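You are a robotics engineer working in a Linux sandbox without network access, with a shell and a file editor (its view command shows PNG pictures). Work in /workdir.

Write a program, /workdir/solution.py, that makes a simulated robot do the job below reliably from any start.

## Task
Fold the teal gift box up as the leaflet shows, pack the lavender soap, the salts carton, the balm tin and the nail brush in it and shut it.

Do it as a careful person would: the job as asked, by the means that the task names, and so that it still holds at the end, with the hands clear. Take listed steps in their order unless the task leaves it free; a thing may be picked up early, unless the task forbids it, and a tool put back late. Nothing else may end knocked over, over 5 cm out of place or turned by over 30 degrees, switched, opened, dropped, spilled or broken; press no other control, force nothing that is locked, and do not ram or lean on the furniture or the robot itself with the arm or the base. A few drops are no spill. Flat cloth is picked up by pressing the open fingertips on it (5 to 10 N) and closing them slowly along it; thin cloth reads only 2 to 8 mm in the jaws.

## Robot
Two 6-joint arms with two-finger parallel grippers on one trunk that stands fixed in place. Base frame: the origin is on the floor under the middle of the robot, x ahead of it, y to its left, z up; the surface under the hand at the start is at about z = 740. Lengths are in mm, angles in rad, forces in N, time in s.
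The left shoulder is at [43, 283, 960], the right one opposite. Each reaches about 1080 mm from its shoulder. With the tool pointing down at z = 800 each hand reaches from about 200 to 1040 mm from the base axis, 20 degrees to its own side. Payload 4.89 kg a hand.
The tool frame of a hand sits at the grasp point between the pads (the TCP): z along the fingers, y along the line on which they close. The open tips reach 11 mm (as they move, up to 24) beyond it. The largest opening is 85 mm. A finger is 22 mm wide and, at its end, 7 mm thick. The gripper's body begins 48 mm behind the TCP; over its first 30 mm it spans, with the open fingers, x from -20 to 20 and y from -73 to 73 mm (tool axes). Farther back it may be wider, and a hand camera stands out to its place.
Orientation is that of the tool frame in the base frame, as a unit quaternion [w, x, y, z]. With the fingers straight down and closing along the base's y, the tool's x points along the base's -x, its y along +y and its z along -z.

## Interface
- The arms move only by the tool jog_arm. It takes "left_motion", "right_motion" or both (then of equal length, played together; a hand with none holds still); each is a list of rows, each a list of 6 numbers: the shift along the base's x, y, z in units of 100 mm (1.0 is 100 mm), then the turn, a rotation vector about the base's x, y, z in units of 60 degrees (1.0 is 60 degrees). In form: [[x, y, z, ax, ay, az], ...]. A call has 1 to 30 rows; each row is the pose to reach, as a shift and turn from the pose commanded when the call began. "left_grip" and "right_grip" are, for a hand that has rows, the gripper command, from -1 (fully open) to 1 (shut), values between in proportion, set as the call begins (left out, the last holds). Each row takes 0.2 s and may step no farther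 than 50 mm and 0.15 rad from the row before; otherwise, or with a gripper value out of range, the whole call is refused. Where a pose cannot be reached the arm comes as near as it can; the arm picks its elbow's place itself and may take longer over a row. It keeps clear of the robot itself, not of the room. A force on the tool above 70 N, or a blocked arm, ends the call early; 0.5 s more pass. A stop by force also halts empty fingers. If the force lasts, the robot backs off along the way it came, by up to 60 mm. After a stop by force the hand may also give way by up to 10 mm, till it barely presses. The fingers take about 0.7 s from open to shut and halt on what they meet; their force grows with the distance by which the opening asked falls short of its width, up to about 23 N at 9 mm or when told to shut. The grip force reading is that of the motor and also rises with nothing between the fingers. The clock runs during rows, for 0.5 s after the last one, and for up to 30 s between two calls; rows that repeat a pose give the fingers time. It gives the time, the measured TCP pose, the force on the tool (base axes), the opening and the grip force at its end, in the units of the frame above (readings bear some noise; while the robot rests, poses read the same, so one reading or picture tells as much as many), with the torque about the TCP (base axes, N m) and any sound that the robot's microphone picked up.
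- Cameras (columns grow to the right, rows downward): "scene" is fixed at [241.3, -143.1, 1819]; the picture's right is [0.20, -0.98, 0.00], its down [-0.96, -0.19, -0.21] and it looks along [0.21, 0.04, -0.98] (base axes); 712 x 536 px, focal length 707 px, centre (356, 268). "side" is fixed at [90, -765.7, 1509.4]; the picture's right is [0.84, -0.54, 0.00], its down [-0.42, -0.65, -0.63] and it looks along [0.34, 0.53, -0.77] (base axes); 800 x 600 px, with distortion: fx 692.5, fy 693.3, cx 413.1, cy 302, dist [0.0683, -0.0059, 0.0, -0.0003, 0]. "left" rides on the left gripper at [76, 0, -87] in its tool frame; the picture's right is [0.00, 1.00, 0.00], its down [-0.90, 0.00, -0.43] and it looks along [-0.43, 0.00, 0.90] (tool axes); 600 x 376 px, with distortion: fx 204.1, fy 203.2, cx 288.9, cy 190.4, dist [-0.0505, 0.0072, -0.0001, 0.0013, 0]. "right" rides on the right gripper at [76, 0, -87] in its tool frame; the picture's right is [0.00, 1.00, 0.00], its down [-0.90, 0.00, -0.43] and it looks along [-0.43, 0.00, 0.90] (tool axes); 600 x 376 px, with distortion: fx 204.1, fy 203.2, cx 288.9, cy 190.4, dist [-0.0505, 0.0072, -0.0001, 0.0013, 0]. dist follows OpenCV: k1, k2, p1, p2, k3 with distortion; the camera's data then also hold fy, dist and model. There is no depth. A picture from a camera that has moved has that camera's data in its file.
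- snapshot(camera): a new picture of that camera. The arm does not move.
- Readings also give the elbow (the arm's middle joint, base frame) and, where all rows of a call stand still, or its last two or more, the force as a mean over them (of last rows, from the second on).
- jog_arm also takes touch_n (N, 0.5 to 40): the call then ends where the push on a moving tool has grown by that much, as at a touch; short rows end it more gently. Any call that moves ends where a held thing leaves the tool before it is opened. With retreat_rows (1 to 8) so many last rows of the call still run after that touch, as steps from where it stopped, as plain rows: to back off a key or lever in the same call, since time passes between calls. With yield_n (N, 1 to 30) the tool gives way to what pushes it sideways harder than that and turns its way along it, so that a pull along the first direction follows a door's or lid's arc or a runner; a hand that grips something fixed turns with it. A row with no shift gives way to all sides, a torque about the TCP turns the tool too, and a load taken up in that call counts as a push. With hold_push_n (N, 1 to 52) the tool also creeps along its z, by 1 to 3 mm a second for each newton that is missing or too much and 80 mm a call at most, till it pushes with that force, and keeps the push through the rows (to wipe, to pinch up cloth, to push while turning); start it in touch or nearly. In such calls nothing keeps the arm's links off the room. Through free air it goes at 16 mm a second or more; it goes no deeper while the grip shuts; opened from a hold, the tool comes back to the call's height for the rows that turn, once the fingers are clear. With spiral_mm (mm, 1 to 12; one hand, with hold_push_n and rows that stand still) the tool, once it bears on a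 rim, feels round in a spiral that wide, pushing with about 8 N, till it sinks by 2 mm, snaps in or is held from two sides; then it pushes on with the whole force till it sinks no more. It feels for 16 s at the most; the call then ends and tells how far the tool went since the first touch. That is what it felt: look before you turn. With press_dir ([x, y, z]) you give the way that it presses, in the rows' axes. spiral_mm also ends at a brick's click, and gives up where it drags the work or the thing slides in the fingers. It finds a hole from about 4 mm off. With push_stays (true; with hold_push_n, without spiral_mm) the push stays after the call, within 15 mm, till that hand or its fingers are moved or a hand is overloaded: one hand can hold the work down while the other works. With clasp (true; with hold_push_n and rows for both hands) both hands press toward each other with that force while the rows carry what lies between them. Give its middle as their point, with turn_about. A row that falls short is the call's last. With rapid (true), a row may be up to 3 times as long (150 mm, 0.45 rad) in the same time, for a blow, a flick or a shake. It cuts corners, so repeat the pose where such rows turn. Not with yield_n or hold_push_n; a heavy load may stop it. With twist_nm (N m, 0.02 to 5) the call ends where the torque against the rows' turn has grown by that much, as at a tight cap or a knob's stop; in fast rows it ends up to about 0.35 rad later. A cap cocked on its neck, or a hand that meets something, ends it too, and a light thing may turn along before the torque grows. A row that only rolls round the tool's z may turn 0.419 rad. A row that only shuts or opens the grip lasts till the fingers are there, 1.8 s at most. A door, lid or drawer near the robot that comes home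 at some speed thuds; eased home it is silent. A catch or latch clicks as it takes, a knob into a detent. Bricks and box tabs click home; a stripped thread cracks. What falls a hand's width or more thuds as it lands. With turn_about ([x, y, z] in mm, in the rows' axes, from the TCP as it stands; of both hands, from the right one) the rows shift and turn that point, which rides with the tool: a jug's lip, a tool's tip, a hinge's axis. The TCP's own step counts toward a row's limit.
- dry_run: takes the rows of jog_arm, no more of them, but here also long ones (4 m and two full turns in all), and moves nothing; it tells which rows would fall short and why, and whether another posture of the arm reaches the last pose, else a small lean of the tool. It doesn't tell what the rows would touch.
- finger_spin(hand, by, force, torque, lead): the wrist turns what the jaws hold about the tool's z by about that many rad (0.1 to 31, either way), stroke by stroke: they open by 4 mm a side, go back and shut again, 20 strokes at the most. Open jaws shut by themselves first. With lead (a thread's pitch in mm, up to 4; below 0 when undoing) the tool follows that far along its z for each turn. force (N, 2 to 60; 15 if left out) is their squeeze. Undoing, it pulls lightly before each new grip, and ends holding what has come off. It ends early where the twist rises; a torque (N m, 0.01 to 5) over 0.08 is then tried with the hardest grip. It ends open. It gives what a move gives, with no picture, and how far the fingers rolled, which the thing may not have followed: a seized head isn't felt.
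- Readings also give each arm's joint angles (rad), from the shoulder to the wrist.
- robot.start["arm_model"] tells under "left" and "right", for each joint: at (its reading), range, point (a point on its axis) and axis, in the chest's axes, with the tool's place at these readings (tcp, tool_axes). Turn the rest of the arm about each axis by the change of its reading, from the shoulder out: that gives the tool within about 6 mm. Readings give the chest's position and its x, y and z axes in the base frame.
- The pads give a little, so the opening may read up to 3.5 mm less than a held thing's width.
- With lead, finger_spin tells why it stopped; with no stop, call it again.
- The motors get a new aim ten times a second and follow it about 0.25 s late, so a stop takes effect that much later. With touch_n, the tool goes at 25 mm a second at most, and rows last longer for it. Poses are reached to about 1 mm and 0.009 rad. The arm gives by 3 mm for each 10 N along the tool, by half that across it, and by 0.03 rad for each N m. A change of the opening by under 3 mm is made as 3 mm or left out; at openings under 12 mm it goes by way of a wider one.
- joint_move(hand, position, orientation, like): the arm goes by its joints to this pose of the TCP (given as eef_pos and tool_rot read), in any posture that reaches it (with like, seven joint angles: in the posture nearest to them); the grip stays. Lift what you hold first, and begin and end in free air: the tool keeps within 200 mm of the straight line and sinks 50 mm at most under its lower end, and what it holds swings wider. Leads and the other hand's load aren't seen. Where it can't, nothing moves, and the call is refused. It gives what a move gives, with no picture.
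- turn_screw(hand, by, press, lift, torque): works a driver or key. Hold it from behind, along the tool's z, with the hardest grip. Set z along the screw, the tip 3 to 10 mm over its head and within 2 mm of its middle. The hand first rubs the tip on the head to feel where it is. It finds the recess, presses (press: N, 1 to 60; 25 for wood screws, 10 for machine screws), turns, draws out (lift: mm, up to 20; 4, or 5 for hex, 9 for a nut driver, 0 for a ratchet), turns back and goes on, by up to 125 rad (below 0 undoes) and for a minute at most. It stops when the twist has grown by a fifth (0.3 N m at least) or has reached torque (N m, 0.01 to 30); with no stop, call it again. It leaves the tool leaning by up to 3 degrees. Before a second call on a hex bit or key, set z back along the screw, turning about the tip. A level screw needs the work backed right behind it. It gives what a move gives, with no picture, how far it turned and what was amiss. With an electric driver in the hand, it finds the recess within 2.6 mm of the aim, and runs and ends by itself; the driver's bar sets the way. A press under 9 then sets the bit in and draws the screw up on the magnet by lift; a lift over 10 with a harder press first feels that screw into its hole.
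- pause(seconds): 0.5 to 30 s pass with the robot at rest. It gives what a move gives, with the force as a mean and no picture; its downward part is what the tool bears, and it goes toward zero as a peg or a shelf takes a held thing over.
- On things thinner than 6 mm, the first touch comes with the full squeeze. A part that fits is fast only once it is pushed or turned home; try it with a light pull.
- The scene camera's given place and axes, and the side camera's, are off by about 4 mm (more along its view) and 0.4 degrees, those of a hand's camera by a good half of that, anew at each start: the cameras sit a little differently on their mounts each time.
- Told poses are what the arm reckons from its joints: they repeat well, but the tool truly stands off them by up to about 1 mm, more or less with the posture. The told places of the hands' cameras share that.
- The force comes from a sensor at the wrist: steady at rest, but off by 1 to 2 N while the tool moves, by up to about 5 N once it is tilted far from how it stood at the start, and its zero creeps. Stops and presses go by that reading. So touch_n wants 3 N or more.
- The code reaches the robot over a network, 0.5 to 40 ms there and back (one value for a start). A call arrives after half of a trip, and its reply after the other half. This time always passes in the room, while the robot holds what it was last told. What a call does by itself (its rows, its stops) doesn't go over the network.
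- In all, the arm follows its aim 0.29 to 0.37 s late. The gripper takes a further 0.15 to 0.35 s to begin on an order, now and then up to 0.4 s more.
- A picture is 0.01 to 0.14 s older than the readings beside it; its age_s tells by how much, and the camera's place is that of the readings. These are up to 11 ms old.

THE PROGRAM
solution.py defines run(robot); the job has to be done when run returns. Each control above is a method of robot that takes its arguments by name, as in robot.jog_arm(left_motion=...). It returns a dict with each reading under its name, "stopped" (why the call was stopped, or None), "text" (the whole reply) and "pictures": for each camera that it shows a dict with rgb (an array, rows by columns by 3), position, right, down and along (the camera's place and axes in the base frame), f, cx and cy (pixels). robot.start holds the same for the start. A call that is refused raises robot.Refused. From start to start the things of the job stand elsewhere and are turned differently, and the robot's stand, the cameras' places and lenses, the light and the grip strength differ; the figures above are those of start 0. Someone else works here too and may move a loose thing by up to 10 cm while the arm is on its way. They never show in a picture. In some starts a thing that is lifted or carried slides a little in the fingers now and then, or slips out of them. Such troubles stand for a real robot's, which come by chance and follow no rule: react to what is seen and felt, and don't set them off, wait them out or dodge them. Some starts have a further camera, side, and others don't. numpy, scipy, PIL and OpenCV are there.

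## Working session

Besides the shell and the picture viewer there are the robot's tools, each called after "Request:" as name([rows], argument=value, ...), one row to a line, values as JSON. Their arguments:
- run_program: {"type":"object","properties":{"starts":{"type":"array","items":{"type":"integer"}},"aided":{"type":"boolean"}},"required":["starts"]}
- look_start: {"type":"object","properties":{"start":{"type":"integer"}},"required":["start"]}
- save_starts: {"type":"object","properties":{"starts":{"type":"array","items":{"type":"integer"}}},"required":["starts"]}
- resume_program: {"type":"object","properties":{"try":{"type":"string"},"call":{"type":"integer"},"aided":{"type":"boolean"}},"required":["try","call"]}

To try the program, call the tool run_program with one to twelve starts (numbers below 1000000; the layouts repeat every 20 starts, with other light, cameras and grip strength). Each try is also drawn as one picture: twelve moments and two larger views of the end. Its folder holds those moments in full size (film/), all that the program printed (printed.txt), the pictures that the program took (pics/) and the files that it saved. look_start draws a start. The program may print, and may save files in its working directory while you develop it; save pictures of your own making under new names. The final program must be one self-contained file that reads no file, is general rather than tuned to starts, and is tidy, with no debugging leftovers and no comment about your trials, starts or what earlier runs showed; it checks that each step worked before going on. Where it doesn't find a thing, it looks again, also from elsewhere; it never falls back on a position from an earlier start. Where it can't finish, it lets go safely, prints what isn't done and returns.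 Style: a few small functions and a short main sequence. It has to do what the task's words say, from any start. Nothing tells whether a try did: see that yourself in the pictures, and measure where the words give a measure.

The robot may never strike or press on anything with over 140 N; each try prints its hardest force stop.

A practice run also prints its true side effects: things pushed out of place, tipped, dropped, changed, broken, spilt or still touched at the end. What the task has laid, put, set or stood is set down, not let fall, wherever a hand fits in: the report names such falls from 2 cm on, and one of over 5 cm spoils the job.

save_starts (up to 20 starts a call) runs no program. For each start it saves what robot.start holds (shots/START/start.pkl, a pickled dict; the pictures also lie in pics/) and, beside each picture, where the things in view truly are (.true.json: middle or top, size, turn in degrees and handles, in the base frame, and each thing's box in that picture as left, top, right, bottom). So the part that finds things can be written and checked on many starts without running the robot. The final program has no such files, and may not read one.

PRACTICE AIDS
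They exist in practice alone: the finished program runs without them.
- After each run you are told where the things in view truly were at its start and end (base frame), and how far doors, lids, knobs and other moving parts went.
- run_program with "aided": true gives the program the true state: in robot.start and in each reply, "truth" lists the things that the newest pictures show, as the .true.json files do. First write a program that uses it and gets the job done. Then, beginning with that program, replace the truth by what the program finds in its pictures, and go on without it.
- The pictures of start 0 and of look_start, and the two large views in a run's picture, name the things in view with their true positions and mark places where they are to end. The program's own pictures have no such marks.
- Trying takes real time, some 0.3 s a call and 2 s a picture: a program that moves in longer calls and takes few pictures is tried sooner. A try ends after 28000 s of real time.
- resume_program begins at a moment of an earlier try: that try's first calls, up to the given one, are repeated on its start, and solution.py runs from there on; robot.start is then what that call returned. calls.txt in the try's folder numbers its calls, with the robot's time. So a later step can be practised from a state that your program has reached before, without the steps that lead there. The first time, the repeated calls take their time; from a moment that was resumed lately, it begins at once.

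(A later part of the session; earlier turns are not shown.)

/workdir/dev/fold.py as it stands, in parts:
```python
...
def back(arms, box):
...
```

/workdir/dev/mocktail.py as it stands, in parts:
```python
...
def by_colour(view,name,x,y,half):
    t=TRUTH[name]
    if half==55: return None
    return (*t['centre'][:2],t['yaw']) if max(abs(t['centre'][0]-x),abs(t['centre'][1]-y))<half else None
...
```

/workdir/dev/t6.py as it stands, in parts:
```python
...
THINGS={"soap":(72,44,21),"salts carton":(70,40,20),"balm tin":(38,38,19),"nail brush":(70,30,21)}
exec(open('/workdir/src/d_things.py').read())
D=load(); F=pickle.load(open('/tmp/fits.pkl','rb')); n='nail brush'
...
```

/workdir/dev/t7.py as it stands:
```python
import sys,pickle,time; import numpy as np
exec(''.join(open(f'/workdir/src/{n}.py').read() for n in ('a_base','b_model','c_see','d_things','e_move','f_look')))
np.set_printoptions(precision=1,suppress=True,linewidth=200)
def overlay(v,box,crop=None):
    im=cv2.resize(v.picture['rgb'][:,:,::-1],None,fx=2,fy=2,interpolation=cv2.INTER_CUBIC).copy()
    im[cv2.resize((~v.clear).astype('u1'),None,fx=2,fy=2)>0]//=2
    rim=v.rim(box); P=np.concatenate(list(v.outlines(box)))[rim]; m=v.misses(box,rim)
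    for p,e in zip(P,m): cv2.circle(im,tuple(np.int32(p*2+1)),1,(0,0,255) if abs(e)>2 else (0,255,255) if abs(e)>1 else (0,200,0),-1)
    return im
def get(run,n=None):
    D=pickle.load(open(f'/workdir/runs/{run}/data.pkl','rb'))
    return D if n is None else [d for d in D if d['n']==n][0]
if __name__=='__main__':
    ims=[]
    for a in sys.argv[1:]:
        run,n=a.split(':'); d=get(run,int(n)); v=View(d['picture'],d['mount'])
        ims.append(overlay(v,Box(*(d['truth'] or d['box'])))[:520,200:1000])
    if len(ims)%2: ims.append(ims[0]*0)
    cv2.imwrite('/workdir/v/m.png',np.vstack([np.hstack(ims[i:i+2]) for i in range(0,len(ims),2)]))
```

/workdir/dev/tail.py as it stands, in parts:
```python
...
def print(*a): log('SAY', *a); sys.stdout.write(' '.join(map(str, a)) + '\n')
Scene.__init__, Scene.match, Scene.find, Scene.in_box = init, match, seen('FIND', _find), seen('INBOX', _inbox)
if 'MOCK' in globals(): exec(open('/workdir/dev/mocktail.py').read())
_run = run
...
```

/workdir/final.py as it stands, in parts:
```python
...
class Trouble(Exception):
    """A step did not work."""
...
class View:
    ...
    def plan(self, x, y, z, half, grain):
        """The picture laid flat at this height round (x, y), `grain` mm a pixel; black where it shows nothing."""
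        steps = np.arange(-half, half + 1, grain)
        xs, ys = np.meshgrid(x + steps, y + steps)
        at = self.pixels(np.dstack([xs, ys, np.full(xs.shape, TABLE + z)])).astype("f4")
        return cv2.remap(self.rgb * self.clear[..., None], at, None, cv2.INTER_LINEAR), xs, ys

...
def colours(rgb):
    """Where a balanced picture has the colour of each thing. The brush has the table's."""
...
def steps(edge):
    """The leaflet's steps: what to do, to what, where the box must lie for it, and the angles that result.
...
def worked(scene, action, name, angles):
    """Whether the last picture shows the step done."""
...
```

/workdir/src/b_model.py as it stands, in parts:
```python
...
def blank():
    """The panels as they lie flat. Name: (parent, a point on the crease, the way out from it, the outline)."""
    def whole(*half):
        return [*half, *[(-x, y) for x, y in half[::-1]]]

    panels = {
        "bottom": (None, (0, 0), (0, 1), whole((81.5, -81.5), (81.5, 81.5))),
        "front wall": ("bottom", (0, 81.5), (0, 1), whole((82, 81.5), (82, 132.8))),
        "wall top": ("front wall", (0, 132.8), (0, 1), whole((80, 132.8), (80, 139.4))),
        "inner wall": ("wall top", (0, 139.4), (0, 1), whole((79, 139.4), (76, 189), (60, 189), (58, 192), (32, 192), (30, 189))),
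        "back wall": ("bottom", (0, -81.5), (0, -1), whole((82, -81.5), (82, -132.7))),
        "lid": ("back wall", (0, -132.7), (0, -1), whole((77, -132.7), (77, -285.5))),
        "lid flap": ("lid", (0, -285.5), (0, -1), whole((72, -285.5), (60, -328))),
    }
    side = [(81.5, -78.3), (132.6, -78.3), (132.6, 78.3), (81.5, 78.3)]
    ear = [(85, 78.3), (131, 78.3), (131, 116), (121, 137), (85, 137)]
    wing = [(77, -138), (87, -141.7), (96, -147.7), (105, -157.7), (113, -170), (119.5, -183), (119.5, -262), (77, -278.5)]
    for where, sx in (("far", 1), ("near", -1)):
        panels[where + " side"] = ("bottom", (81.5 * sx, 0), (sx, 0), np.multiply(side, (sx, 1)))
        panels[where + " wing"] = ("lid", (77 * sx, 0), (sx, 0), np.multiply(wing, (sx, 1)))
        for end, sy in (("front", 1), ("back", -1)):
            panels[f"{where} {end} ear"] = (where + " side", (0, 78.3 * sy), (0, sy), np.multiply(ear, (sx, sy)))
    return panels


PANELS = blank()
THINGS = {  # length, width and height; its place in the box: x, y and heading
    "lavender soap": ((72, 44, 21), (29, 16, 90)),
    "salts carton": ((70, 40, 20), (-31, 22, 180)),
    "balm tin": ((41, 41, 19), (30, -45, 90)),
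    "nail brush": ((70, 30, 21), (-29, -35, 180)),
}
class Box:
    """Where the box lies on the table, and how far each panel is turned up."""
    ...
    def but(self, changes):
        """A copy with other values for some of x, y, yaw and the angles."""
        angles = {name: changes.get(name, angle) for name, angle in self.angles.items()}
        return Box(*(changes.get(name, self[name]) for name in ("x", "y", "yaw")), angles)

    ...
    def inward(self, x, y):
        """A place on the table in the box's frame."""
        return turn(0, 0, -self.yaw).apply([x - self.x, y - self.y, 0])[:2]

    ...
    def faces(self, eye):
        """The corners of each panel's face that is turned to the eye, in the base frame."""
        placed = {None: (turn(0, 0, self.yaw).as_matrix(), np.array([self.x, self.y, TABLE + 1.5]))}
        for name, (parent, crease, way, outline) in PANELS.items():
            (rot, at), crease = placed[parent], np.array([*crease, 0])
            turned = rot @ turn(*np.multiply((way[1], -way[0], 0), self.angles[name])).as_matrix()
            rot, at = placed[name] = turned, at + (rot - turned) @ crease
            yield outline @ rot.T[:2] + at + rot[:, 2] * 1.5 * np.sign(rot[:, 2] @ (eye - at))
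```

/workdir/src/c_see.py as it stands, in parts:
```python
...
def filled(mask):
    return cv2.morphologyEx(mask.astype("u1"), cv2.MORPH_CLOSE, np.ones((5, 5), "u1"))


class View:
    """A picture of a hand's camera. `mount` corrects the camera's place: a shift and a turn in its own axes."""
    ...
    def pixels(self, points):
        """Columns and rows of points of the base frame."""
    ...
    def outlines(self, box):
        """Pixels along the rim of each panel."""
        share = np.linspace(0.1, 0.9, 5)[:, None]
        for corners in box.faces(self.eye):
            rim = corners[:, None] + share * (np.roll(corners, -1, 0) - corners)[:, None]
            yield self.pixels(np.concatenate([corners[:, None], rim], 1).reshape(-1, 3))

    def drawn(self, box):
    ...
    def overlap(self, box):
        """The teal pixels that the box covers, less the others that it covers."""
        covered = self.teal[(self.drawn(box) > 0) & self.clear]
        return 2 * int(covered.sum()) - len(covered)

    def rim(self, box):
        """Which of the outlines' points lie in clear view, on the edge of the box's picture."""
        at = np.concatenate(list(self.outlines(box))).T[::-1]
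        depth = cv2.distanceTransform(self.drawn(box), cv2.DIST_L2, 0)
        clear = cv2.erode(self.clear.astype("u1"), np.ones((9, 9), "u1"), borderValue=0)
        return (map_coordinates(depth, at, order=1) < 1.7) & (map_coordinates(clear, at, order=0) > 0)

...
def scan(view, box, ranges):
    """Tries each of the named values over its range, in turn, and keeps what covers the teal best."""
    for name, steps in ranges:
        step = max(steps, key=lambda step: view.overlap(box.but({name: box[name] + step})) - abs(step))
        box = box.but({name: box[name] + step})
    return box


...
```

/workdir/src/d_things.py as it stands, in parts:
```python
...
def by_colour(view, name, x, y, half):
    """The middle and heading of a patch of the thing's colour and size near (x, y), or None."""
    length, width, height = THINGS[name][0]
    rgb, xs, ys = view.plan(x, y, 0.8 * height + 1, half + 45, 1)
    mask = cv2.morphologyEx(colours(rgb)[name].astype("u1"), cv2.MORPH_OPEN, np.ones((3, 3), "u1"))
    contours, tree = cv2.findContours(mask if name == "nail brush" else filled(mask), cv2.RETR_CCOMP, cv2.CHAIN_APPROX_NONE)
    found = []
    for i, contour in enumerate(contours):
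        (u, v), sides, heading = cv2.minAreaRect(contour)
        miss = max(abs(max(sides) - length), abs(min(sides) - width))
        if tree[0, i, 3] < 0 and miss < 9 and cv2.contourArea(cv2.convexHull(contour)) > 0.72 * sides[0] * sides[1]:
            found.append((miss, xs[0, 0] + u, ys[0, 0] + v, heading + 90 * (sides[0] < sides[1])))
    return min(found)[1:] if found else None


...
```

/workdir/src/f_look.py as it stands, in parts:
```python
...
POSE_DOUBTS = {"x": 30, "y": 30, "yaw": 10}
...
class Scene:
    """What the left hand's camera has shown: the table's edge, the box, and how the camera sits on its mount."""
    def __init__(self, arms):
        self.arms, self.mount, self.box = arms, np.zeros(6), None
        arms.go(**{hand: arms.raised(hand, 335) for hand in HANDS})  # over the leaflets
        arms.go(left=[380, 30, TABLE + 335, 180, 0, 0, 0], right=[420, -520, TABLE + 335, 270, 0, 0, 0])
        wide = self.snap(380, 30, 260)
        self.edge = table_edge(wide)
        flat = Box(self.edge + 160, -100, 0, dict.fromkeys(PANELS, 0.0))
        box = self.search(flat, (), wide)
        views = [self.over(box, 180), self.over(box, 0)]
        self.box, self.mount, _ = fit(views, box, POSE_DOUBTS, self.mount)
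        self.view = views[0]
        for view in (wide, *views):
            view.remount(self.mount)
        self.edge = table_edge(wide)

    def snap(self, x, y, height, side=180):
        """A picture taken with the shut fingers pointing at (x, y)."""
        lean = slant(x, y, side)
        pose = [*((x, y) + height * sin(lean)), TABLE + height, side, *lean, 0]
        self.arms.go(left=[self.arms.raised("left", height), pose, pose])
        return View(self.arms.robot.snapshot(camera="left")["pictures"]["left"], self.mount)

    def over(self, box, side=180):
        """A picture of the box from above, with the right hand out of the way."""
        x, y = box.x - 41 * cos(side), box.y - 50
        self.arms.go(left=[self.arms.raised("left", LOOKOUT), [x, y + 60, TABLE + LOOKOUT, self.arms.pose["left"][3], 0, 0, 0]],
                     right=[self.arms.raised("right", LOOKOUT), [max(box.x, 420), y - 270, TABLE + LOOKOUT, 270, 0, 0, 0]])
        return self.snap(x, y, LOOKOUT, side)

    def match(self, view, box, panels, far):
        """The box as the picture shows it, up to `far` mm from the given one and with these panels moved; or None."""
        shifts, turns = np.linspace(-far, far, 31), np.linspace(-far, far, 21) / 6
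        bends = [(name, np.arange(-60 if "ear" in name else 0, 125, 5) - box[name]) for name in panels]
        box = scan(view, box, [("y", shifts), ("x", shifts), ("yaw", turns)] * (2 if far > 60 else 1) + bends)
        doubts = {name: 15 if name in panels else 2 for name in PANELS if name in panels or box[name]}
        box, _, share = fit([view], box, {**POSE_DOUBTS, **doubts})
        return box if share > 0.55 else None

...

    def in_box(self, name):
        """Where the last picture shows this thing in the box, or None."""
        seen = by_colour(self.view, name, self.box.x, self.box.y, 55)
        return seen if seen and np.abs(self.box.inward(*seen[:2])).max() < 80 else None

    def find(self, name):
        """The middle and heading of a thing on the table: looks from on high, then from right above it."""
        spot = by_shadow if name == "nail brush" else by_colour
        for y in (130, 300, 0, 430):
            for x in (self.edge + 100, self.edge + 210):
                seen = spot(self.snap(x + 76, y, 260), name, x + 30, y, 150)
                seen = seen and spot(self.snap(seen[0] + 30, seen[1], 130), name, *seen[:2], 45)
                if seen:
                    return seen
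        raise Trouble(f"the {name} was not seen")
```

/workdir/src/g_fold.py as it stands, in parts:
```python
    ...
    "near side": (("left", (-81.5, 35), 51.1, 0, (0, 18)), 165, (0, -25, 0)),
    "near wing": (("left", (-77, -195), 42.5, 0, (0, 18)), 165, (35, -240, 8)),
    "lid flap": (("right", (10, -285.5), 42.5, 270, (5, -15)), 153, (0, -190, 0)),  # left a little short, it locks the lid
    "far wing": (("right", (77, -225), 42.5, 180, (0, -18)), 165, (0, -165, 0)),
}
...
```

View /workdir/v/m.png

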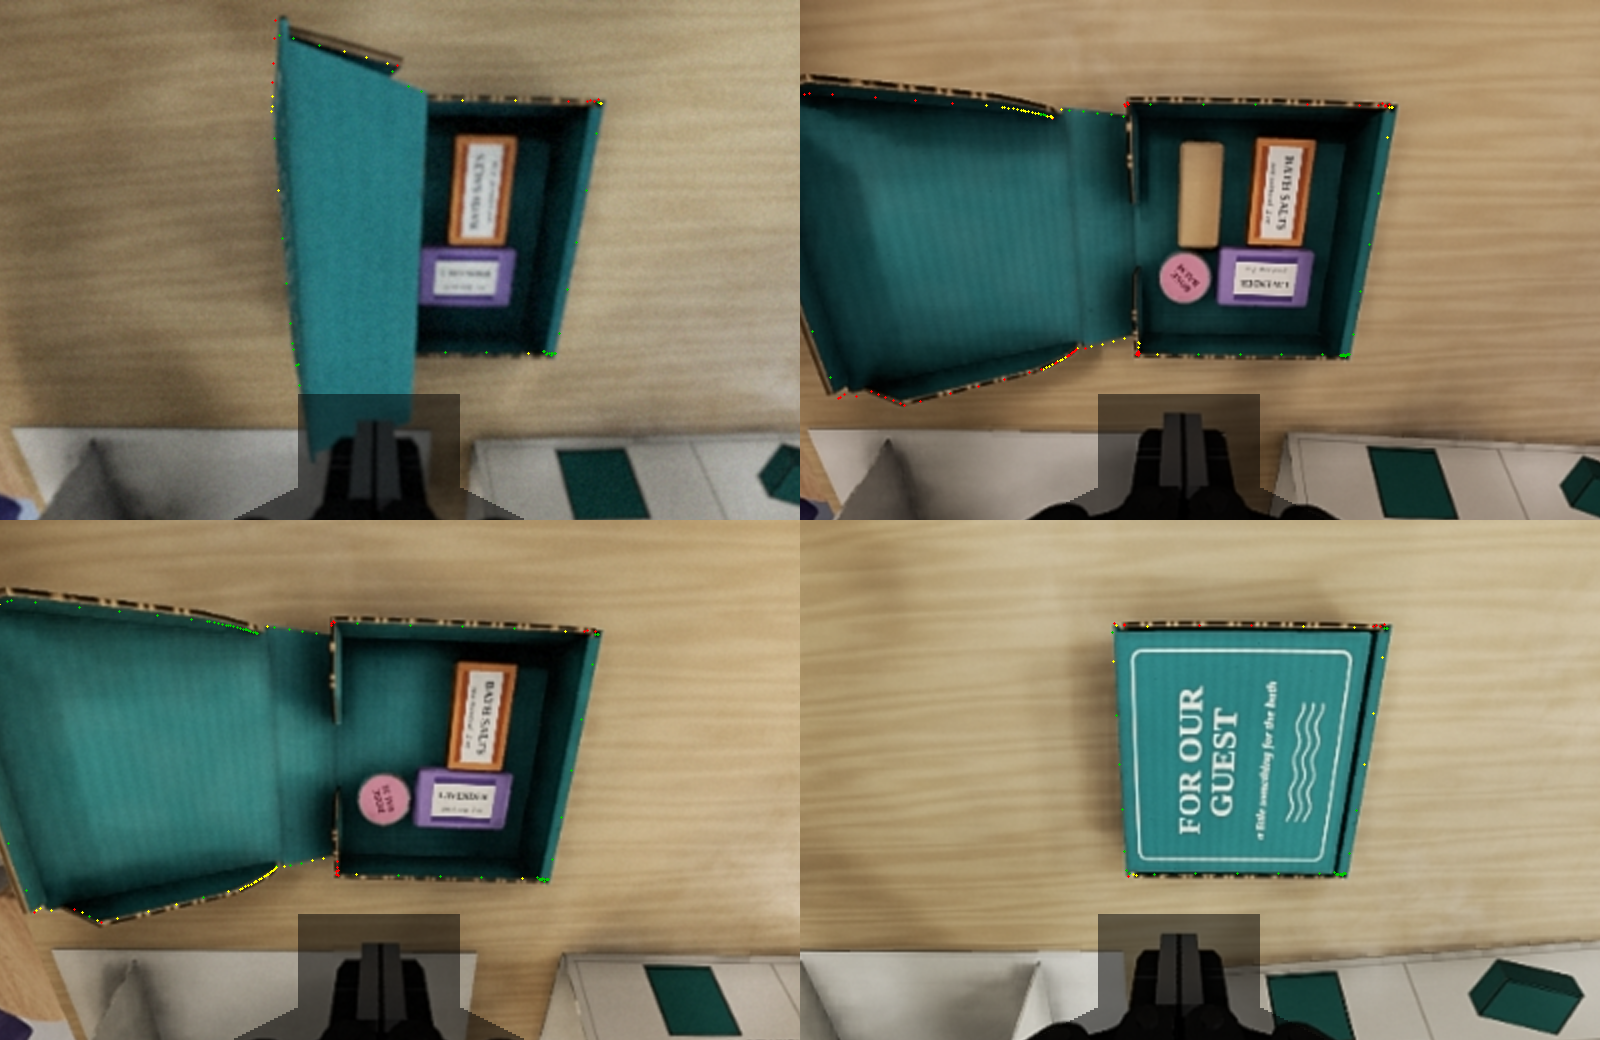

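```bash
cd /workdir && cp -r src /tmp/src_021 && python3 - <<'E'
def sub(f,a,b):
    s=open(f).read(); assert s.count(a)==1,(f,a,s.count(a)); open(f,'w').write(s.replace(a,b))
sub('src/b_model.py','''    return panels

''','''    return {name: (*panel[:3], dotted(panel[3])) for name, panel in panels.items()}

''')
sub('src/b_model.py','''    panels = {
''','''    def dotted(corners):
        sides = zip(corners, np.roll(corners, -1, 0))
        return np.concatenate([np.linspace(a, b, int(np.linalg.norm(b - a) / 7) + 1, endpoint=False) for a, b in sides])

    panels = {
''')
sub('src/b_model.py','"""The corners of each panel','"""The outline of each panel')
sub('src/c_see.py','''        share = np.linspace(0.1, 0.9, 5)[:, None]
        for corners in box.faces(self.eye):
            rim = corners[:, None] + share * (np.roll(corners, -1, 0) - corners)[:, None]
            yield self.pixels(np.concatenate([corners[:, None], rim], 1).reshape(-1, 3))
''','''        return [self.pixels(face) for face in box.faces(self.eye)]
''')
s=open('src/c_see.py').read().replace('np.concatenate(list(self.outlines(box)))','np.concatenate(self.outlines(box))'); open('src/c_see.py','w').write(s)
sub('src/d_things.py','''    contours, tree = cv2.findContours(mask if name == "nail brush" else filled(mask), cv2.RETR_CCOMP, cv2.CHAIN_APPROX_NONE)
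    found = []
    for i, contour in enumerate(contours):
        (u, v), sides, heading = cv2.minAreaRect(contour)
        miss = max(abs(max(sides) - length), abs(min(sides) - width))
        if tree[0, i, 3] < 0 and miss < 9 and cv2.contourArea(cv2.convexHull(contour)) > 0.72 * sides[0] * sides[1]:
''','''    labelled = name != "nail brush"  # a label leaves a hole in the patch
    count, patches = cv2.connectedComponents(filled(mask) if labelled else mask)
    found = []
    for i in range(1, count):
        points = cv2.findNonZero(np.uint8(patches == i))
        (u, v), sides, heading = cv2.minAreaRect(points)
        miss = max(abs(max(sides) - length), abs(min(sides) - width))
        area = cv2.contourArea(cv2.convexHull(points)) if labelled else len(points)
        if miss < 9 and area > 0.72 * sides[0] * sides[1]:
''')
s=open('src/f_look.py').read()
a=s.index('    def match(self'); b=s.index('    def in_box')
s=s[:a]+'''    def match(self, view, guesses, panels, far):
        """The box as the picture shows it, up to `far` mm from a guess and with these panels moved; or None."""
        def merit(box):
            return view.overlap(box) - 2 * sum(abs(box[name] - guesses[0][name]) for name in panels)

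        shifts, turns = np.linspace(-far, far, 31), np.linspace(-far, far, 21) / 6
        moves = [("y", shifts), ("x", shifts), ("yaw", turns)] * (2 if far > 60 else 1)
        bends = [(name, np.arange(-30, 31, 5)) for name in panels]
        box = max((scan(view, guess, moves + bends) for guess in guesses), key=merit)
        box, _, share = fit([view], box, {**POSE_DOUBTS, **dict.fromkeys(panels, 10)})
        return box if share > 0.6 else None

    def search(self, guesses, panels, view):
        """Looks for the box in this picture, then from other places over the table."""
        for y in (None, -130, -280, 30):
            view = view if y is None else self.snap(self.edge + 230, y, 260)
            found = self.match(view, guesses, panels, 45) or self.match(view, guesses, panels, 200)
            if found:
                self.view = view
                return found
        raise Trouble("the box was not seen")

    def look(self, expected):
        """Finds the box anew after a step: as expected, as it was before, or with the panels sprung back."""
        hoped, panels = self.box.but(expected), [name for name in expected if name in PANELS]
        sprung = hoped.but({name: 0.6 * hoped[name] for name in panels})
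        side = 0 if "near" in "".join(panels) else 180  # from across the box, or upright panels show only their edge
        self.box = self.search([hoped, self.box, sprung] if panels else [hoped], panels, self.over(hoped, side))

'''+s[b:]
s=s.replace('self.search(flat, (), wide)','self.search([flat], (), wide)')
open('src/f_look.py','w').write(s)
E
cat > dev/t8.py <<'E'
# replays the looks of a run offline
import sys,glob; sys.path.insert(0,'/workdir/dev')
from t7 import *
exec(''.join(open(f'/workdir/src/{n}.py').read() for n in ('g_fold','h_pack','i_main')))
SH = {n: {'back wall': 'bw', 'front wall': 'fw', 'wall top': 'top', 'inner wall': 'iw', 'lid': 'lid', 'lid flap': 'flap', 'far wing': 'Fwg', 'near wing': 'Nwg'}.get(n) or n[0].upper() + ''.join(w[0] for w in n.split()[1:]) for n in PANELS}
_fit=fit; G={}
def fit(*a):
    r=_fit(*a); G['s']=r[2]; return r
ST=steps(0)
def replay(run):
    D=get(run); sc=Scene.__new__(Scene); out=[]; last=None; E=[]
    for d in D:
        if d['n']==last or d['n']<8: continue
        last=d['n']; v=View(d['picture'],d['mount']); t=Box(*d['truth']); h=Box(*d['box'])
        if not hasattr(sc,'box'): sc.box=h
        st=[s for s in ST if d['panels'] and list(s[3])[:1]==list(d['panels'])[:1] and len(s[3])==len(d['panels']) and abs(s[3][d['panels'][0]]-h[d['panels'][0]])<5]
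        exp=dict(st[0][3]) if st else {} if abs(h.yaw)>1e-9 else dict(x=h.x,y=h.y,yaw=0)
        sc.over=lambda *a:v; sc.edge=300; sc.snap=lambda *a:v
        t0=time.time()
        try: sc.look(exp)
        except Trouble: out.append(f'#{last} FAIL {G["s"]:.2f}'); continue
        b=sc.box; e=np.array([b.x-t.x,b.y-t.y,b.yaw-t.yaw]); E.append(e)
        o=f"#{last} {G['s']:.2f} {e}"+''.join(f" {SH[n]}={b[n]:.0f}/{t[n]:.0f}" for n in exp if n in PANELS)
        if st and worked(sc,st[0][0],st[0][1],st[0][3]): sc.box=settled(sc.box,exp) if 'settled' in globals() else sc.box
        elif st: o+=' NOT'
        if b['back wall']>20 and not exp:
            for n in THINGS:
                s=sc.in_box(n); T=d['things'][n]; ins=T and np.abs(t.inward(*T['centre'][:2])).max()<80
                if bool(s)!=bool(ins): o+=f' !!{n} {s}'
                elif s and n=='nail brush': o+=f" brush{np.array(s[:2])-T['centre'][:2]}"
        out.append(o)
    return f'== {run} {time.time()-t0:.1f}s\n'+'\n'.join(out)
if __name__=='__main__':
    from multiprocessing import Pool
    for r in Pool(2).imap(replay,sys.argv[1:]): print(r.replace('[ ','[').replace('  ',' '))
E
export OMP_NUM_THREADS=1; time python3 dev/t8.py 021_start55 021_start3
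```

```text
multiprocessing.pool.RemoteTraceback: 
"""
Traceback (most recent call last):
  File "/workdir/dev/t8.py", line 23, in replay
    o=f"#{last} {G['s']:.2f} {e}"+''.join(f" {SH[n]}={b[n]:.0f}/{t[n]:.0f}" for n in exp if n in PANELS)
                 ~^^^^^
KeyError: 's'
"""

The above exception was the direct cause of the following exception:

Traceback (most recent call last):
  File "/workdir/dev/t8.py", line 35, in <module>
    for r in Pool(2).imap(replay,sys.argv[1:]): print(r.replace('[ ','[').replace('  ',' '))
             ~~~~~~~~~~~~^^^^^^^^^^^^^^^^^^^^^
KeyError: 's'

real	0m0.774s
user	0m0.834s
sys	0m0.123s
```

```bash
cd /workdir && sed -i "s/^from t7 import \*/exec(open('\/workdir\/dev\/t7.py').read().split('if __name__')[0])/" dev/t8.py && export OMP_NUM_THREADS=1; time python3 dev/t8.py 021_start55 021_start3
```

```text
== 021_start55 0.8s
#17 1.00 [1. -0.2 -0.3]
#24 1.00 [0.8 -0.5 0.2]
#40 0.96 [0.8 -0.7 -0.2] Fs=90/89 Ffe=-29/-27 Fbe=-30/-27
#58 0.87 [0.1 -0.3 -0.1] Ns=90/90 Nfe=-31/-30 Nbe=-34/-30
#71 0.80 [0.6 -1. -0.2] Fbe=90/90
#84 0.82 [0.1 -1.1 -0.2] Ffe=92/90
#91 0.83 [0.4 -1.3 -0.2]
#105 0.91 [-0.5 -0.2 -0.2] Nfe=92/90
#118 0.94 [-0.6 -0.1 -0.2] Nbe=90/90
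#137 0.93 [0. -0.2 -0.2] fw=8/8 top=2/7 iw=4/-0 NOT
#156 0.95 [0.6 -0.4 -0.1] fw=20/19 top=0/8 iw=5/0
#181 0.92 [0.9 -0.1 -0.4] fw=88/90 top=97/81 iw=99/98
#188 0.97 [1.8 -0.5 -0. ]
#195 0.94 [1.8 -0.3 -0.1]
#213 0.93 [-0. -0.4 0.4] Nwg=95/93
#220 0.93 [1.4 -0.2 0. ]
#227 0.94 [1.1 -1. -0.7]
#247 0.94 [0.9 -0.7 0.2] flap=83/85
#265 0.94 [1.2 -0.4 -0.5] Fwg=95/93
#280 0.95 [0.8 0.3 0.1] bw=39/38
#296 0.95 [0.9 0.2 0. ]
#311 0.94 [0.6 0.4 0.1]
#325 0.95 [0.2 0.5 0.4]
#339 0.95 [0.4 0.7 0.4] brush[1.4 0.2]
#358 0.97 [1.3 -0.9 -0.5] bw=54/50 lid=50/54 NOT
#369 0.96 [0.8 -0.5 -0.7] bw=53/50 lid=51/54 NOT
#380 0.98 [0.9 -0.4 -0.7] bw=53/50 lid=51/54 NOT
#391 0.97 [1.3 -0.5 -0.1] bw=53/50 lid=51/54 NOT
#402 0.95 [1.2 -0.5 0.1] bw=53/50 lid=51/54 NOT
== 021_start3 0.7s
#17 1.00 [0.8 0.3 -0.5]
#24 1.00 [0.7 0.2 -0.7]
#42 0.98 [0.5 -0.4 -0.9] Fs=89/88 Ffe=-23/-23 Fbe=-26/-23
#74 0.89 [1.7 -0.5 -0.2] Ns=7/7 Nfe=2/0 Nbe=-2/0 NOT
#87 0.84 [1.3 -0.5 -0.4] Ns=91/91 Nfe=-39/-35 Nbe=-40/-35
#101 0.82 [1.1 -0.2 -0.5] Fbe=90/90
#114 0.82 [0.8 -0.2 -0.6] Ffe=94/90
#128 0.97 [0.5 -0.3 -0.6] Nfe=90/90
#141 0.94 [0.7 -0.7 0. ] Nbe=90/90
#159 0.95 [0.1 -0.4 -0.9] fw=16/17 top=5/8 iw=4/0
#181 0.97 [0.1 -0.3 0.1] fw=87/90 top=114/81 iw=100/98
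#188 0.96 [-0.1 -0.7 -0.2]
#207 0.94 [-0. -0.6 -0.6] Nwg=95/92
#214 0.93 [0.8 -0.5 -0.2]
#234 0.93 [0.9 -0.5 -0.4] flap=84/84
#254 0.93 [0.7 -0.1 -0.2] Fwg=95/94
#269 0.93 [-1. -0.6 -0.6] bw=39/38
#283 0.94 [-0.9 -1. -0.6]
#299 0.93 [-0.8 -1. -0.6]
#317 0.93 [-0.9 -0.8 -0.6]
#331 0.94 [-0.6 -1.3 -0.6] brush[0.5 0.6]
#342 0.92 [-0.4 -0.5 -1. ] bw=38/38 lid=0/-0 NOT
#344 0.81 [-0.9 0.1 -0.9] bw=37/38 lid=2/-0 NOT
#346 0.93 [-0.1 1.1 -0.9] bw=37/38 lid=2/-0 NOT
#357 0.92 [-0.8 -1.2 -1. ] bw=38/38 lid=1/-0 NOT
#359 0.79 [-0.7 -0.6 -1. ] bw=37/38 lid=2/-0 NOT
#361 0.92 [-0.1 0.4 -1. ] bw=37/38 lid=2/-0 NOT
#372 0.91 [-0.8 -1.5 -0.9] bw=38/38 lid=1/-0 NOT
#374 0.80 [-0.9 -0.6 -0.8] bw=38/38 lid=1/-0 NOT
#376 0.93 [-0. -0.2 -0.9] bw=38/38 lid=1/-0 NOT
#387 0.90 [-0.3 -1. -0.8] bw=39/38 lid=0/-0 NOT
#389 0.80 [-0.7 -0.7 -0.7] bw=37/38 lid=2/-0 NOT
#391 0.89 [0.1 0.1 -0.7] bw=37/38 lid=3/-0 NOT
#402 0.92 [-0.3 -1.3 -0.8] bw=37/38 lid=2/-0 NOT
#404 0.80 [-0.6 -0.8 -0.7] bw=37/38 lid=2/-0 NOT
#406 0.90 [0.1 -0.3 -0.8] bw=36/38 lid=4/-0 NOT
real	0m23.925s
user	0m39.126s
sys	0m0.376s
```

```bash
cd /workdir && export OMP_NUM_THREADS=1; python3 dev/t8.py 021_start40 021_start41 021_start42 021_start47 021_start49 021_start57 021_start12 021_start8 > /tmp/t8.txt; python3 - <<'E'
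import re
for l in open('/tmp/t8.txt'):
    m=re.match(r'#\d+ ([\d.]+) \[(.*?)\]',l)
    if not m: print(l.strip()); continue
    e=[abs(float(x)) for x in m.group(2).split()]
    bad=any(abs(int(a)-int(b))>8 for a,b in re.findall(r'=(-?\d+)/(-?\d+)',l))
    if float(m.group(1))<0.78 or max(e[:2])>1.8 or e[2]>1 or bad or 'NOT' in l and 'bw=3' not in l or '!!' in l or 'brush' in l or 'lid=9' in l or 'fw=1' in l or 'fw=2' in l: print('  ',l.strip())
E
```

```text
== 021_start40 0.7s
   #133 0.96 [0.1 1. -0.3] fw=15/16 top=5/8 iw=3/-0
   #154 0.96 [0.1 1.7 -0.3] fw=89/90 top=96/81 iw=99/98
   #186 0.97 [0.8 1.9 -0.2]
   #244 0.95 [-1.  2.2 0.4] bw=38/38
   #258 0.93 [-1.2 2.1 0.5]
   #272 0.94 [-0.7 2.4 0.4]
   #286 0.94 [-0.9 2.2 0.4]
   #300 0.94 [-0.7 2.3 0.4] brush[0.4 1.7]
   #319 0.97 [0.7 1.8 -0.1] bw=86/88 lid=90/92
== 021_start41 0.7s
   #86 0.79 [1.2 -2.1 -0.3] Ffe=90/90
   #106 0.93 [1.2 -1.6 -0.3] Nfe=100/90
   #119 0.95 [0.7 -2.5 0.2] Nbe=90/89
   #138 0.95 [1.1 -2.  0.2] fw=17/17 top=6/8 iw=4/0
   #193 0.92 [0.5 -2.8 -0.2] Nwg=95/92
   #225 0.94 [1.2 -2.2 -0.6] flap=80/82
   #322 0.93 [0.3 -0.5 -0.2] !!lavender soap None !!salts carton None brush[1.3 -0. ]
== 021_start42 0.7s
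   #59 0.88 [2.1 -0.6 0.4] Ns=90/90 Nfe=-32/-30 Nbe=-33/-30
   #133 0.96 [0.6 -0.1 -0. ] fw=16/16 top=2/8 iw=6/0
   #304 0.98 [1. 0.1 0.3] brush[1.1 0.8]
   #322 0.99 [0.7 -1.  0.6] bw=87/88 lid=91/92
== 021_start47 0.7s
   #52 0.85 [1.1 -0.5 -0.4] Ns=91/90 Nfe=-42/-32 Nbe=-36/-32
   #133 0.95 [-0.2 1.4 -0.7] fw=15/16 top=4/9 iw=2/0
   #156 0.93 [0.4 0.9 0.1] fw=90/90 top=51/81 iw=99/98
   #242 0.93 [-0.6 2. -0.3] bw=38/38
   #256 0.96 [0.1 2. -0.4]
   #270 0.92 [-0.6 1.9 -0.2]
   #298 0.93 [0.1 1.9 -0.4]
   #326 0.95 [-0.2 2.3 -0.3]
   #344 0.93 [0.1 2.3 -0.4] brush[0.6 0.8]
== 021_start49 0.8s
   #137 0.89 [0. -1.3 -0.2] fw=23/18 top=-2/7 iw=5/0
   #161 0.90 [1.1 -1.6 -0.4] fw=88/90 top=61/81 iw=99/98
   #283 0.91 [-0.1 -1. -0.5] !!nail brush (np.float64(398.4222662521278), np.float64(-102.5195217522573), 180.0)
   #303 0.92 [0.1 -1.3 -0.5] !!nail brush (np.float64(398.25648075827587), np.float64(-101.87355358831931), 176.42366790771484)
   #310 0.92 [0. -0.9 -0.4] !!nail brush (np.float64(398.10048695730404), np.float64(-102.41616543850432), 176.42366790771484)
   #329 0.99 [0.9 -1.5 -0.2] bw=89/88 lid=90/92
== 021_start57 0.9s
   #130 0.95 [-2. -0.4 0.6] fw=17/16 top=1/10 iw=5/-0
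   #153 0.97 [-0.7 -0.7 0.4] fw=88/90 top=95/80 iw=99/99
   #309 0.97 [-1.7 0.6 -0.2] brush[-1.2 -0.9]
   #328 0.98 [-0.8 -1. -0.2] bw=87/88 lid=91/92
== 021_start12 0.8s
   #141 0.96 [0.1 0.7 -0.4] fw=18/17 top=2/8 iw=4/0
   #246 0.97 [0.2 2.3 0.1] bw=38/38
   #260 0.96 [0.2 2.2 0.1]
   #274 0.97 [0.4 2.1 0. ]
   #288 0.97 [0.1 2.2 -0. ]
   #302 0.97 [0.3 2.2 0. ] brush[0.8 1.7]
   #321 0.99 [0.9 0.9 0.1] bw=87/88 lid=91/92
== 021_start8 0.8s
   #108 0.96 [-0.6 1.2 -0.4] Nfe=100/90
   #139 0.97 [-0.6 1.8 -0.3] fw=15/17 top=2/8 iw=7/0
   #160 0.98 [-1.1 1.1 -0.3] fw=90/90 top=107/81 iw=99/98
   #167 0.99 [-0.8 1.9 0.4]
   #192 0.98 [-1.  2.1 -0.1]
   #212 0.97 [-1.1 2.1 -0.1] flap=82/84
   #238 0.97 [-0.7 2.9 -0.1] Fwg=95/93
   #252 0.95 [-2.  2.2 -0.4] bw=38/38
   #266 0.95 [-1.7 2.4 -0.4]
   #280 0.98 [-1.7 2.3 -0.4]
   #294 0.94 [-1.5 2.2 -0.5]
   #308 0.95 [-1.7 2.2 -0.4]
   #326 0.95 [-1.8 2.2 -0.4] brush[-0.3 1.7]
   #337 0.96 [-1.6 2.4 0.1] bw=36/38 lid=3/-0 NOT
   #339 0.83 [-1.9 1.5 0.2] bw=34/38 lid=6/-0 NOT
   #341 0.94 [-1.5 2.1 0.2] bw=35/38 lid=4/-0 NOT
   #384 0.83 [-1.9 1.1 0.3] bw=34/38 lid=6/-0 NOT
   #397 0.96 [-1.3 2.  0.2] bw=36/38 lid=3/-0 NOT
```

```bash
cd /workdir && cat > dev/t9.py <<'E'
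exec(open('/workdir/dev/t7.py').read().split('if __name__')[0])
import glob
rows=[]
for r in sorted(glob.glob('/workdir/runs/021_*')):
    D=[d for d in get(r.split('/')[-1]) if not d['panels'] and d['truth'][3]['back wall']>20][-1]
    v=View(D['picture'],D['mount']); t=D['truth']; rgb,xs,ys=v.plan(t[0],t[1],17.8,90,1)
    hsv=cv2.cvtColor(rgb,cv2.COLOR_RGB2HSV); o=r[-7:]
    for n in ('salts carton','nail brush'):
        c=D['things'][n]['centre']; m=(abs(xs-c[0])<25)&(abs(ys-c[1])<9)
        if m.any(): o+=f"  {n[:5]} h{np.percentile(hsv[m][:,0],[10,50,90]).round()} s{(100*np.percentile(hsv[m][:,1],[10,50,90])).round()} v{np.percentile(hsv[m][:,2],[10,50,90]).round()}"
    print(o); C=colours(rgb)
    rows.append(np.vstack([np.clip(rgb[...,::-1],0,255),np.dstack([C['nail brush']*255.,C['nail brush']*255.,C['salts carton']*255.])]))
cv2.imwrite('/workdir/v/m.png',np.hstack(rows).astype('u1'))
E
python3 dev/t9.py
```

```text
start12  salts h[24. 28. 31.] s[13. 14. 18.] v[166. 217. 232.]  nail  h[32. 33. 35.] s[43. 45. 49.] v[178. 189. 195.]
_start3  salts h[25. 27. 29.] s[13. 14. 16.] v[157. 211. 232.]  nail  h[31. 32. 33.] s[45. 47. 51.] v[183. 192. 202.]
start40  salts h[27. 28. 30.] s[16. 17. 19.] v[163. 206. 210.]  nail  h[32. 34. 34.] s[43. 46. 50.] v[167. 177. 184.]
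start41  salts h[27. 31. 34.] s[6. 7. 8.] v[158. 198. 216.]  nail  h[32. 33. 34.] s[42. 43. 46.] v[159. 172. 180.]
start42  salts h[29. 31. 33.] s[15. 16. 17.] v[153. 205. 217.]  nail  h[33. 34. 35.] s[42. 44. 48.] v[177. 183. 190.]
start47  salts h[26. 31. 33.] s[14. 15. 21.] v[168. 202. 217.]  nail  h[32. 33. 34.] s[39. 41. 45.] v[180. 191. 197.]
start49  salts h[28. 31. 32.] s[19. 20. 23.] v[156. 199. 217.]
start55  salts h[27. 30. 35.] s[10. 11. 12.] v[171. 203. 221.]  nail  h[32. 33. 35.] s[43. 44. 47.] v[169. 182. 189.]
start57  salts h[28. 31. 34.] s[11. 12. 13.] v[166. 205. 221.]  nail  h[32. 33. 34.] s[41. 44. 48.] v[176. 183. 192.]
_start8  salts h[23. 27. 30.] s[12. 13. 17.] v[153. 214. 229.]  nail  h[32. 33. 35.] s[45. 47. 51.] v[181. 190. 196.]
```

View /workdir/v/m.png

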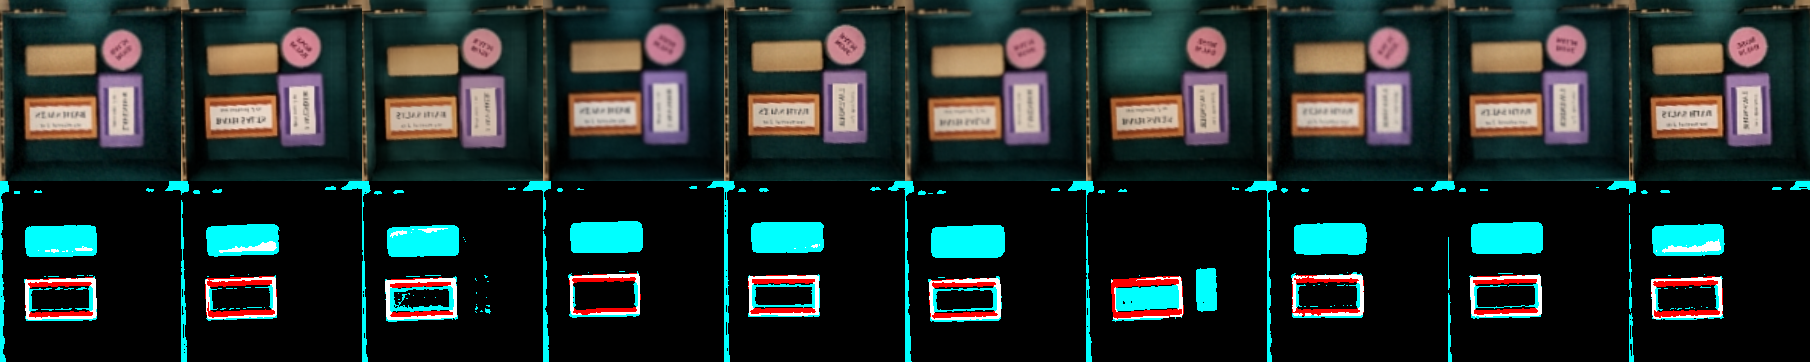

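```bash
cd /workdir && cat > dev/t10.py <<'E'
exec(open('/workdir/dev/t7.py').read().split('if __name__')[0])
import glob
for r in sorted(glob.glob('/workdir/runs/021_*')):
  o=r[-7:]
  for D in [d for d in get(r.split('/')[-1]) if not d['panels'] and d['truth'][3]['back wall']>20][-2:]:
    v=View(D['picture'],D['mount']); t=D['truth']
    for name in THINGS:
        L,W,H=THINGS[name][0]; c=D['things'][name]['centre']
        if np.hypot(c[0]-t[0],c[1]-t[1])>90: continue
        rgb,xs,ys=v.plan(t[0],t[1],.8*H+1,100,1)
        mask = cv2.morphologyEx(colours(rgb)[name].astype("u1"), cv2.MORPH_OPEN, np.ones((3, 3), "u1"))
        n,P=cv2.connectedComponents(filled(mask) if name!='nail brush' else mask); best=None
        for i in range(1,n):
            pts=cv2.findNonZero(np.uint8(P==i)); (u,w),s,h=cv2.minAreaRect(pts)
            if np.hypot(xs[0,0]+u-c[0],ys[0,0]+w-c[1])<22 and (not best or max(s)>best[0]): best=(max(s),min(s),cv2.contourArea(cv2.convexHull(pts))/(s[0]*s[1]+1e-6))
        o+=f" {name.split()[1][:4]}"+(f"({best[0]-L:.0f},{best[1]-W:.0f},{best[2]:.2f})" if best else '-')
    o+=' |'
  print(o)
E
python3 dev/t10.py
```

```text
start12 soap(3,2,0.96) cart(1,1,0.98) tin(-1,-3,0.79) | soap(4,1,0.97) cart(1,1,0.98) tin(-1,-2,0.79) brus(1,1,0.97) |
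_start3 soap(2,2,0.97) cart(2,1,0.98) tin(-2,-3,0.81) | soap(2,2,0.97) cart(2,1,0.98) tin(-2,-3,0.81) brus(2,1,0.97) |
start40 soap(2,2,0.98) cart(1,1,0.98) tin(-2,-3,0.80) | soap(2,3,0.97) cart(1,1,0.98) tin(-2,-3,0.80) brus(2,1,0.96) |
start41 soap(9,2,0.92) cart(1,1,0.97) tin(-2,-3,0.82) | soap(9,3,0.92) cart(1,0,0.98) tin(-2,-2,0.80) brus(2,1,0.97) |
start42 soap(2,1,0.97) cart(0,0,0.99) tin(-2,-3,0.79) | soap(3,1,0.97) cart(1,0,0.99) tin(-1,-3,0.79) brus(2,0,0.98) |
start47 soap(5,3,0.96) cart(1,1,0.98) tin(-1,-2,0.80) | soap(5,3,0.95) cart(1,1,0.98) tin(-1,-2,0.80) brus(3,2,0.97) |
start49 soap(3,3,0.95) cart(1,1,0.98) tin(-2,-2,0.81) | soap(2,3,0.97) cart(2,1,0.98) tin(-2,-3,0.82) |
start55 soap(7,2,0.95) cart(1,1,0.98) tin(-2,-2,0.82) | soap(6,2,0.95) cart(1,1,0.98) tin(-1,-2,0.81) brus(2,1,0.97) |
start57 soap(3,3,0.95) cart(1,1,0.98) tin(-2,-3,0.81) | soap(3,2,0.97) cart(1,1,0.97) tin(-2,-2,0.80) brus(1,1,0.98) |
_start8 soap(3,3,0.95) cart(1,1,0.98) tin(-2,-2,0.79) | soap(3,2,0.97) cart(1,1,0.98) tin(-2,-3,0.80) brus(1,1,0.96) |
```

```bash
cd /workdir && python3 - <<'E'
exec(open('/workdir/dev/t7.py').read().split('if __name__')[0])
D=get('021_start41',322); v=View(D['picture'],D['mount']); t=D['truth']; print(t[:3],D['box'][:3])
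for dx in (0,.3,.6,1.2):
  for n in THINGS: print(dx,n,by_colour(v,n,t[0]+dx,t[1]-dx/2,55))
rgb,xs,ys=v.plan(t[0]+.3,t[1]-.5,17,100,1); C=colours(rgb)
op=lambda n:filled(cv2.morphologyEx(C[n].astype("u1"), cv2.MORPH_OPEN, np.ones((3, 3), "u1")))*255.
cv2.imwrite('v/m.png',cv2.resize(np.hstack([np.clip(rgb[...,::-1],0,255),np.dstack([C['lavender soap']*255.,C['balm tin']*255.,C['salts carton']*255.]),np.dstack([op('lavender soap'),op('balm tin'),op('salts carton')])]).astype('u1'),None,fx=2,fy=2))
E
```

```text
(374.0, -130.0, -1.0) (np.float64(375.16652601518877), np.float64(-129.8133947808606), np.float64(-1.289922834675801))
0 lavender soap None
0 salts carton (np.float64(345.5), np.float64(-107.0), 180.0)
0 balm tin (np.float64(405.5), np.float64(-176.5), 90.0)
0 nail brush (np.float64(347.0), np.float64(-164.5), 180.0)
0.3 lavender soap None
0.3 salts carton (np.float64(345.41637115478517), np.float64(-106.86511840820313), 178.93909454345703)
0.3 balm tin (np.float64(405.8), np.float64(-176.65), 90.0)
0.3 nail brush (np.float64(347.26417236328126), np.float64(-164.04652252197266), 178.53119659423828)
0.6 lavender soap (np.float64(405.3260131835938), np.float64(-113.4240692138672), 87.79740142822266)
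0.6 salts carton (np.float64(345.6), np.float64(-106.80000000000001), 180.0)
0.6 balm tin (np.float64(405.1), np.float64(-176.3), 180.0)
0.6 nail brush (np.float64(347.0913558959961), np.float64(-164.12872009277345), 178.49256896972656)
1.2 lavender soap (np.float64(404.6999847412109), np.float64(-117.10001525878906), 90.0)
1.2 salts carton None
1.2 balm tin (np.float64(405.7), np.float64(-176.1), 90.0)
1.2 nail brush (np.float64(347.2), np.float64(-164.1), 180.0)
```

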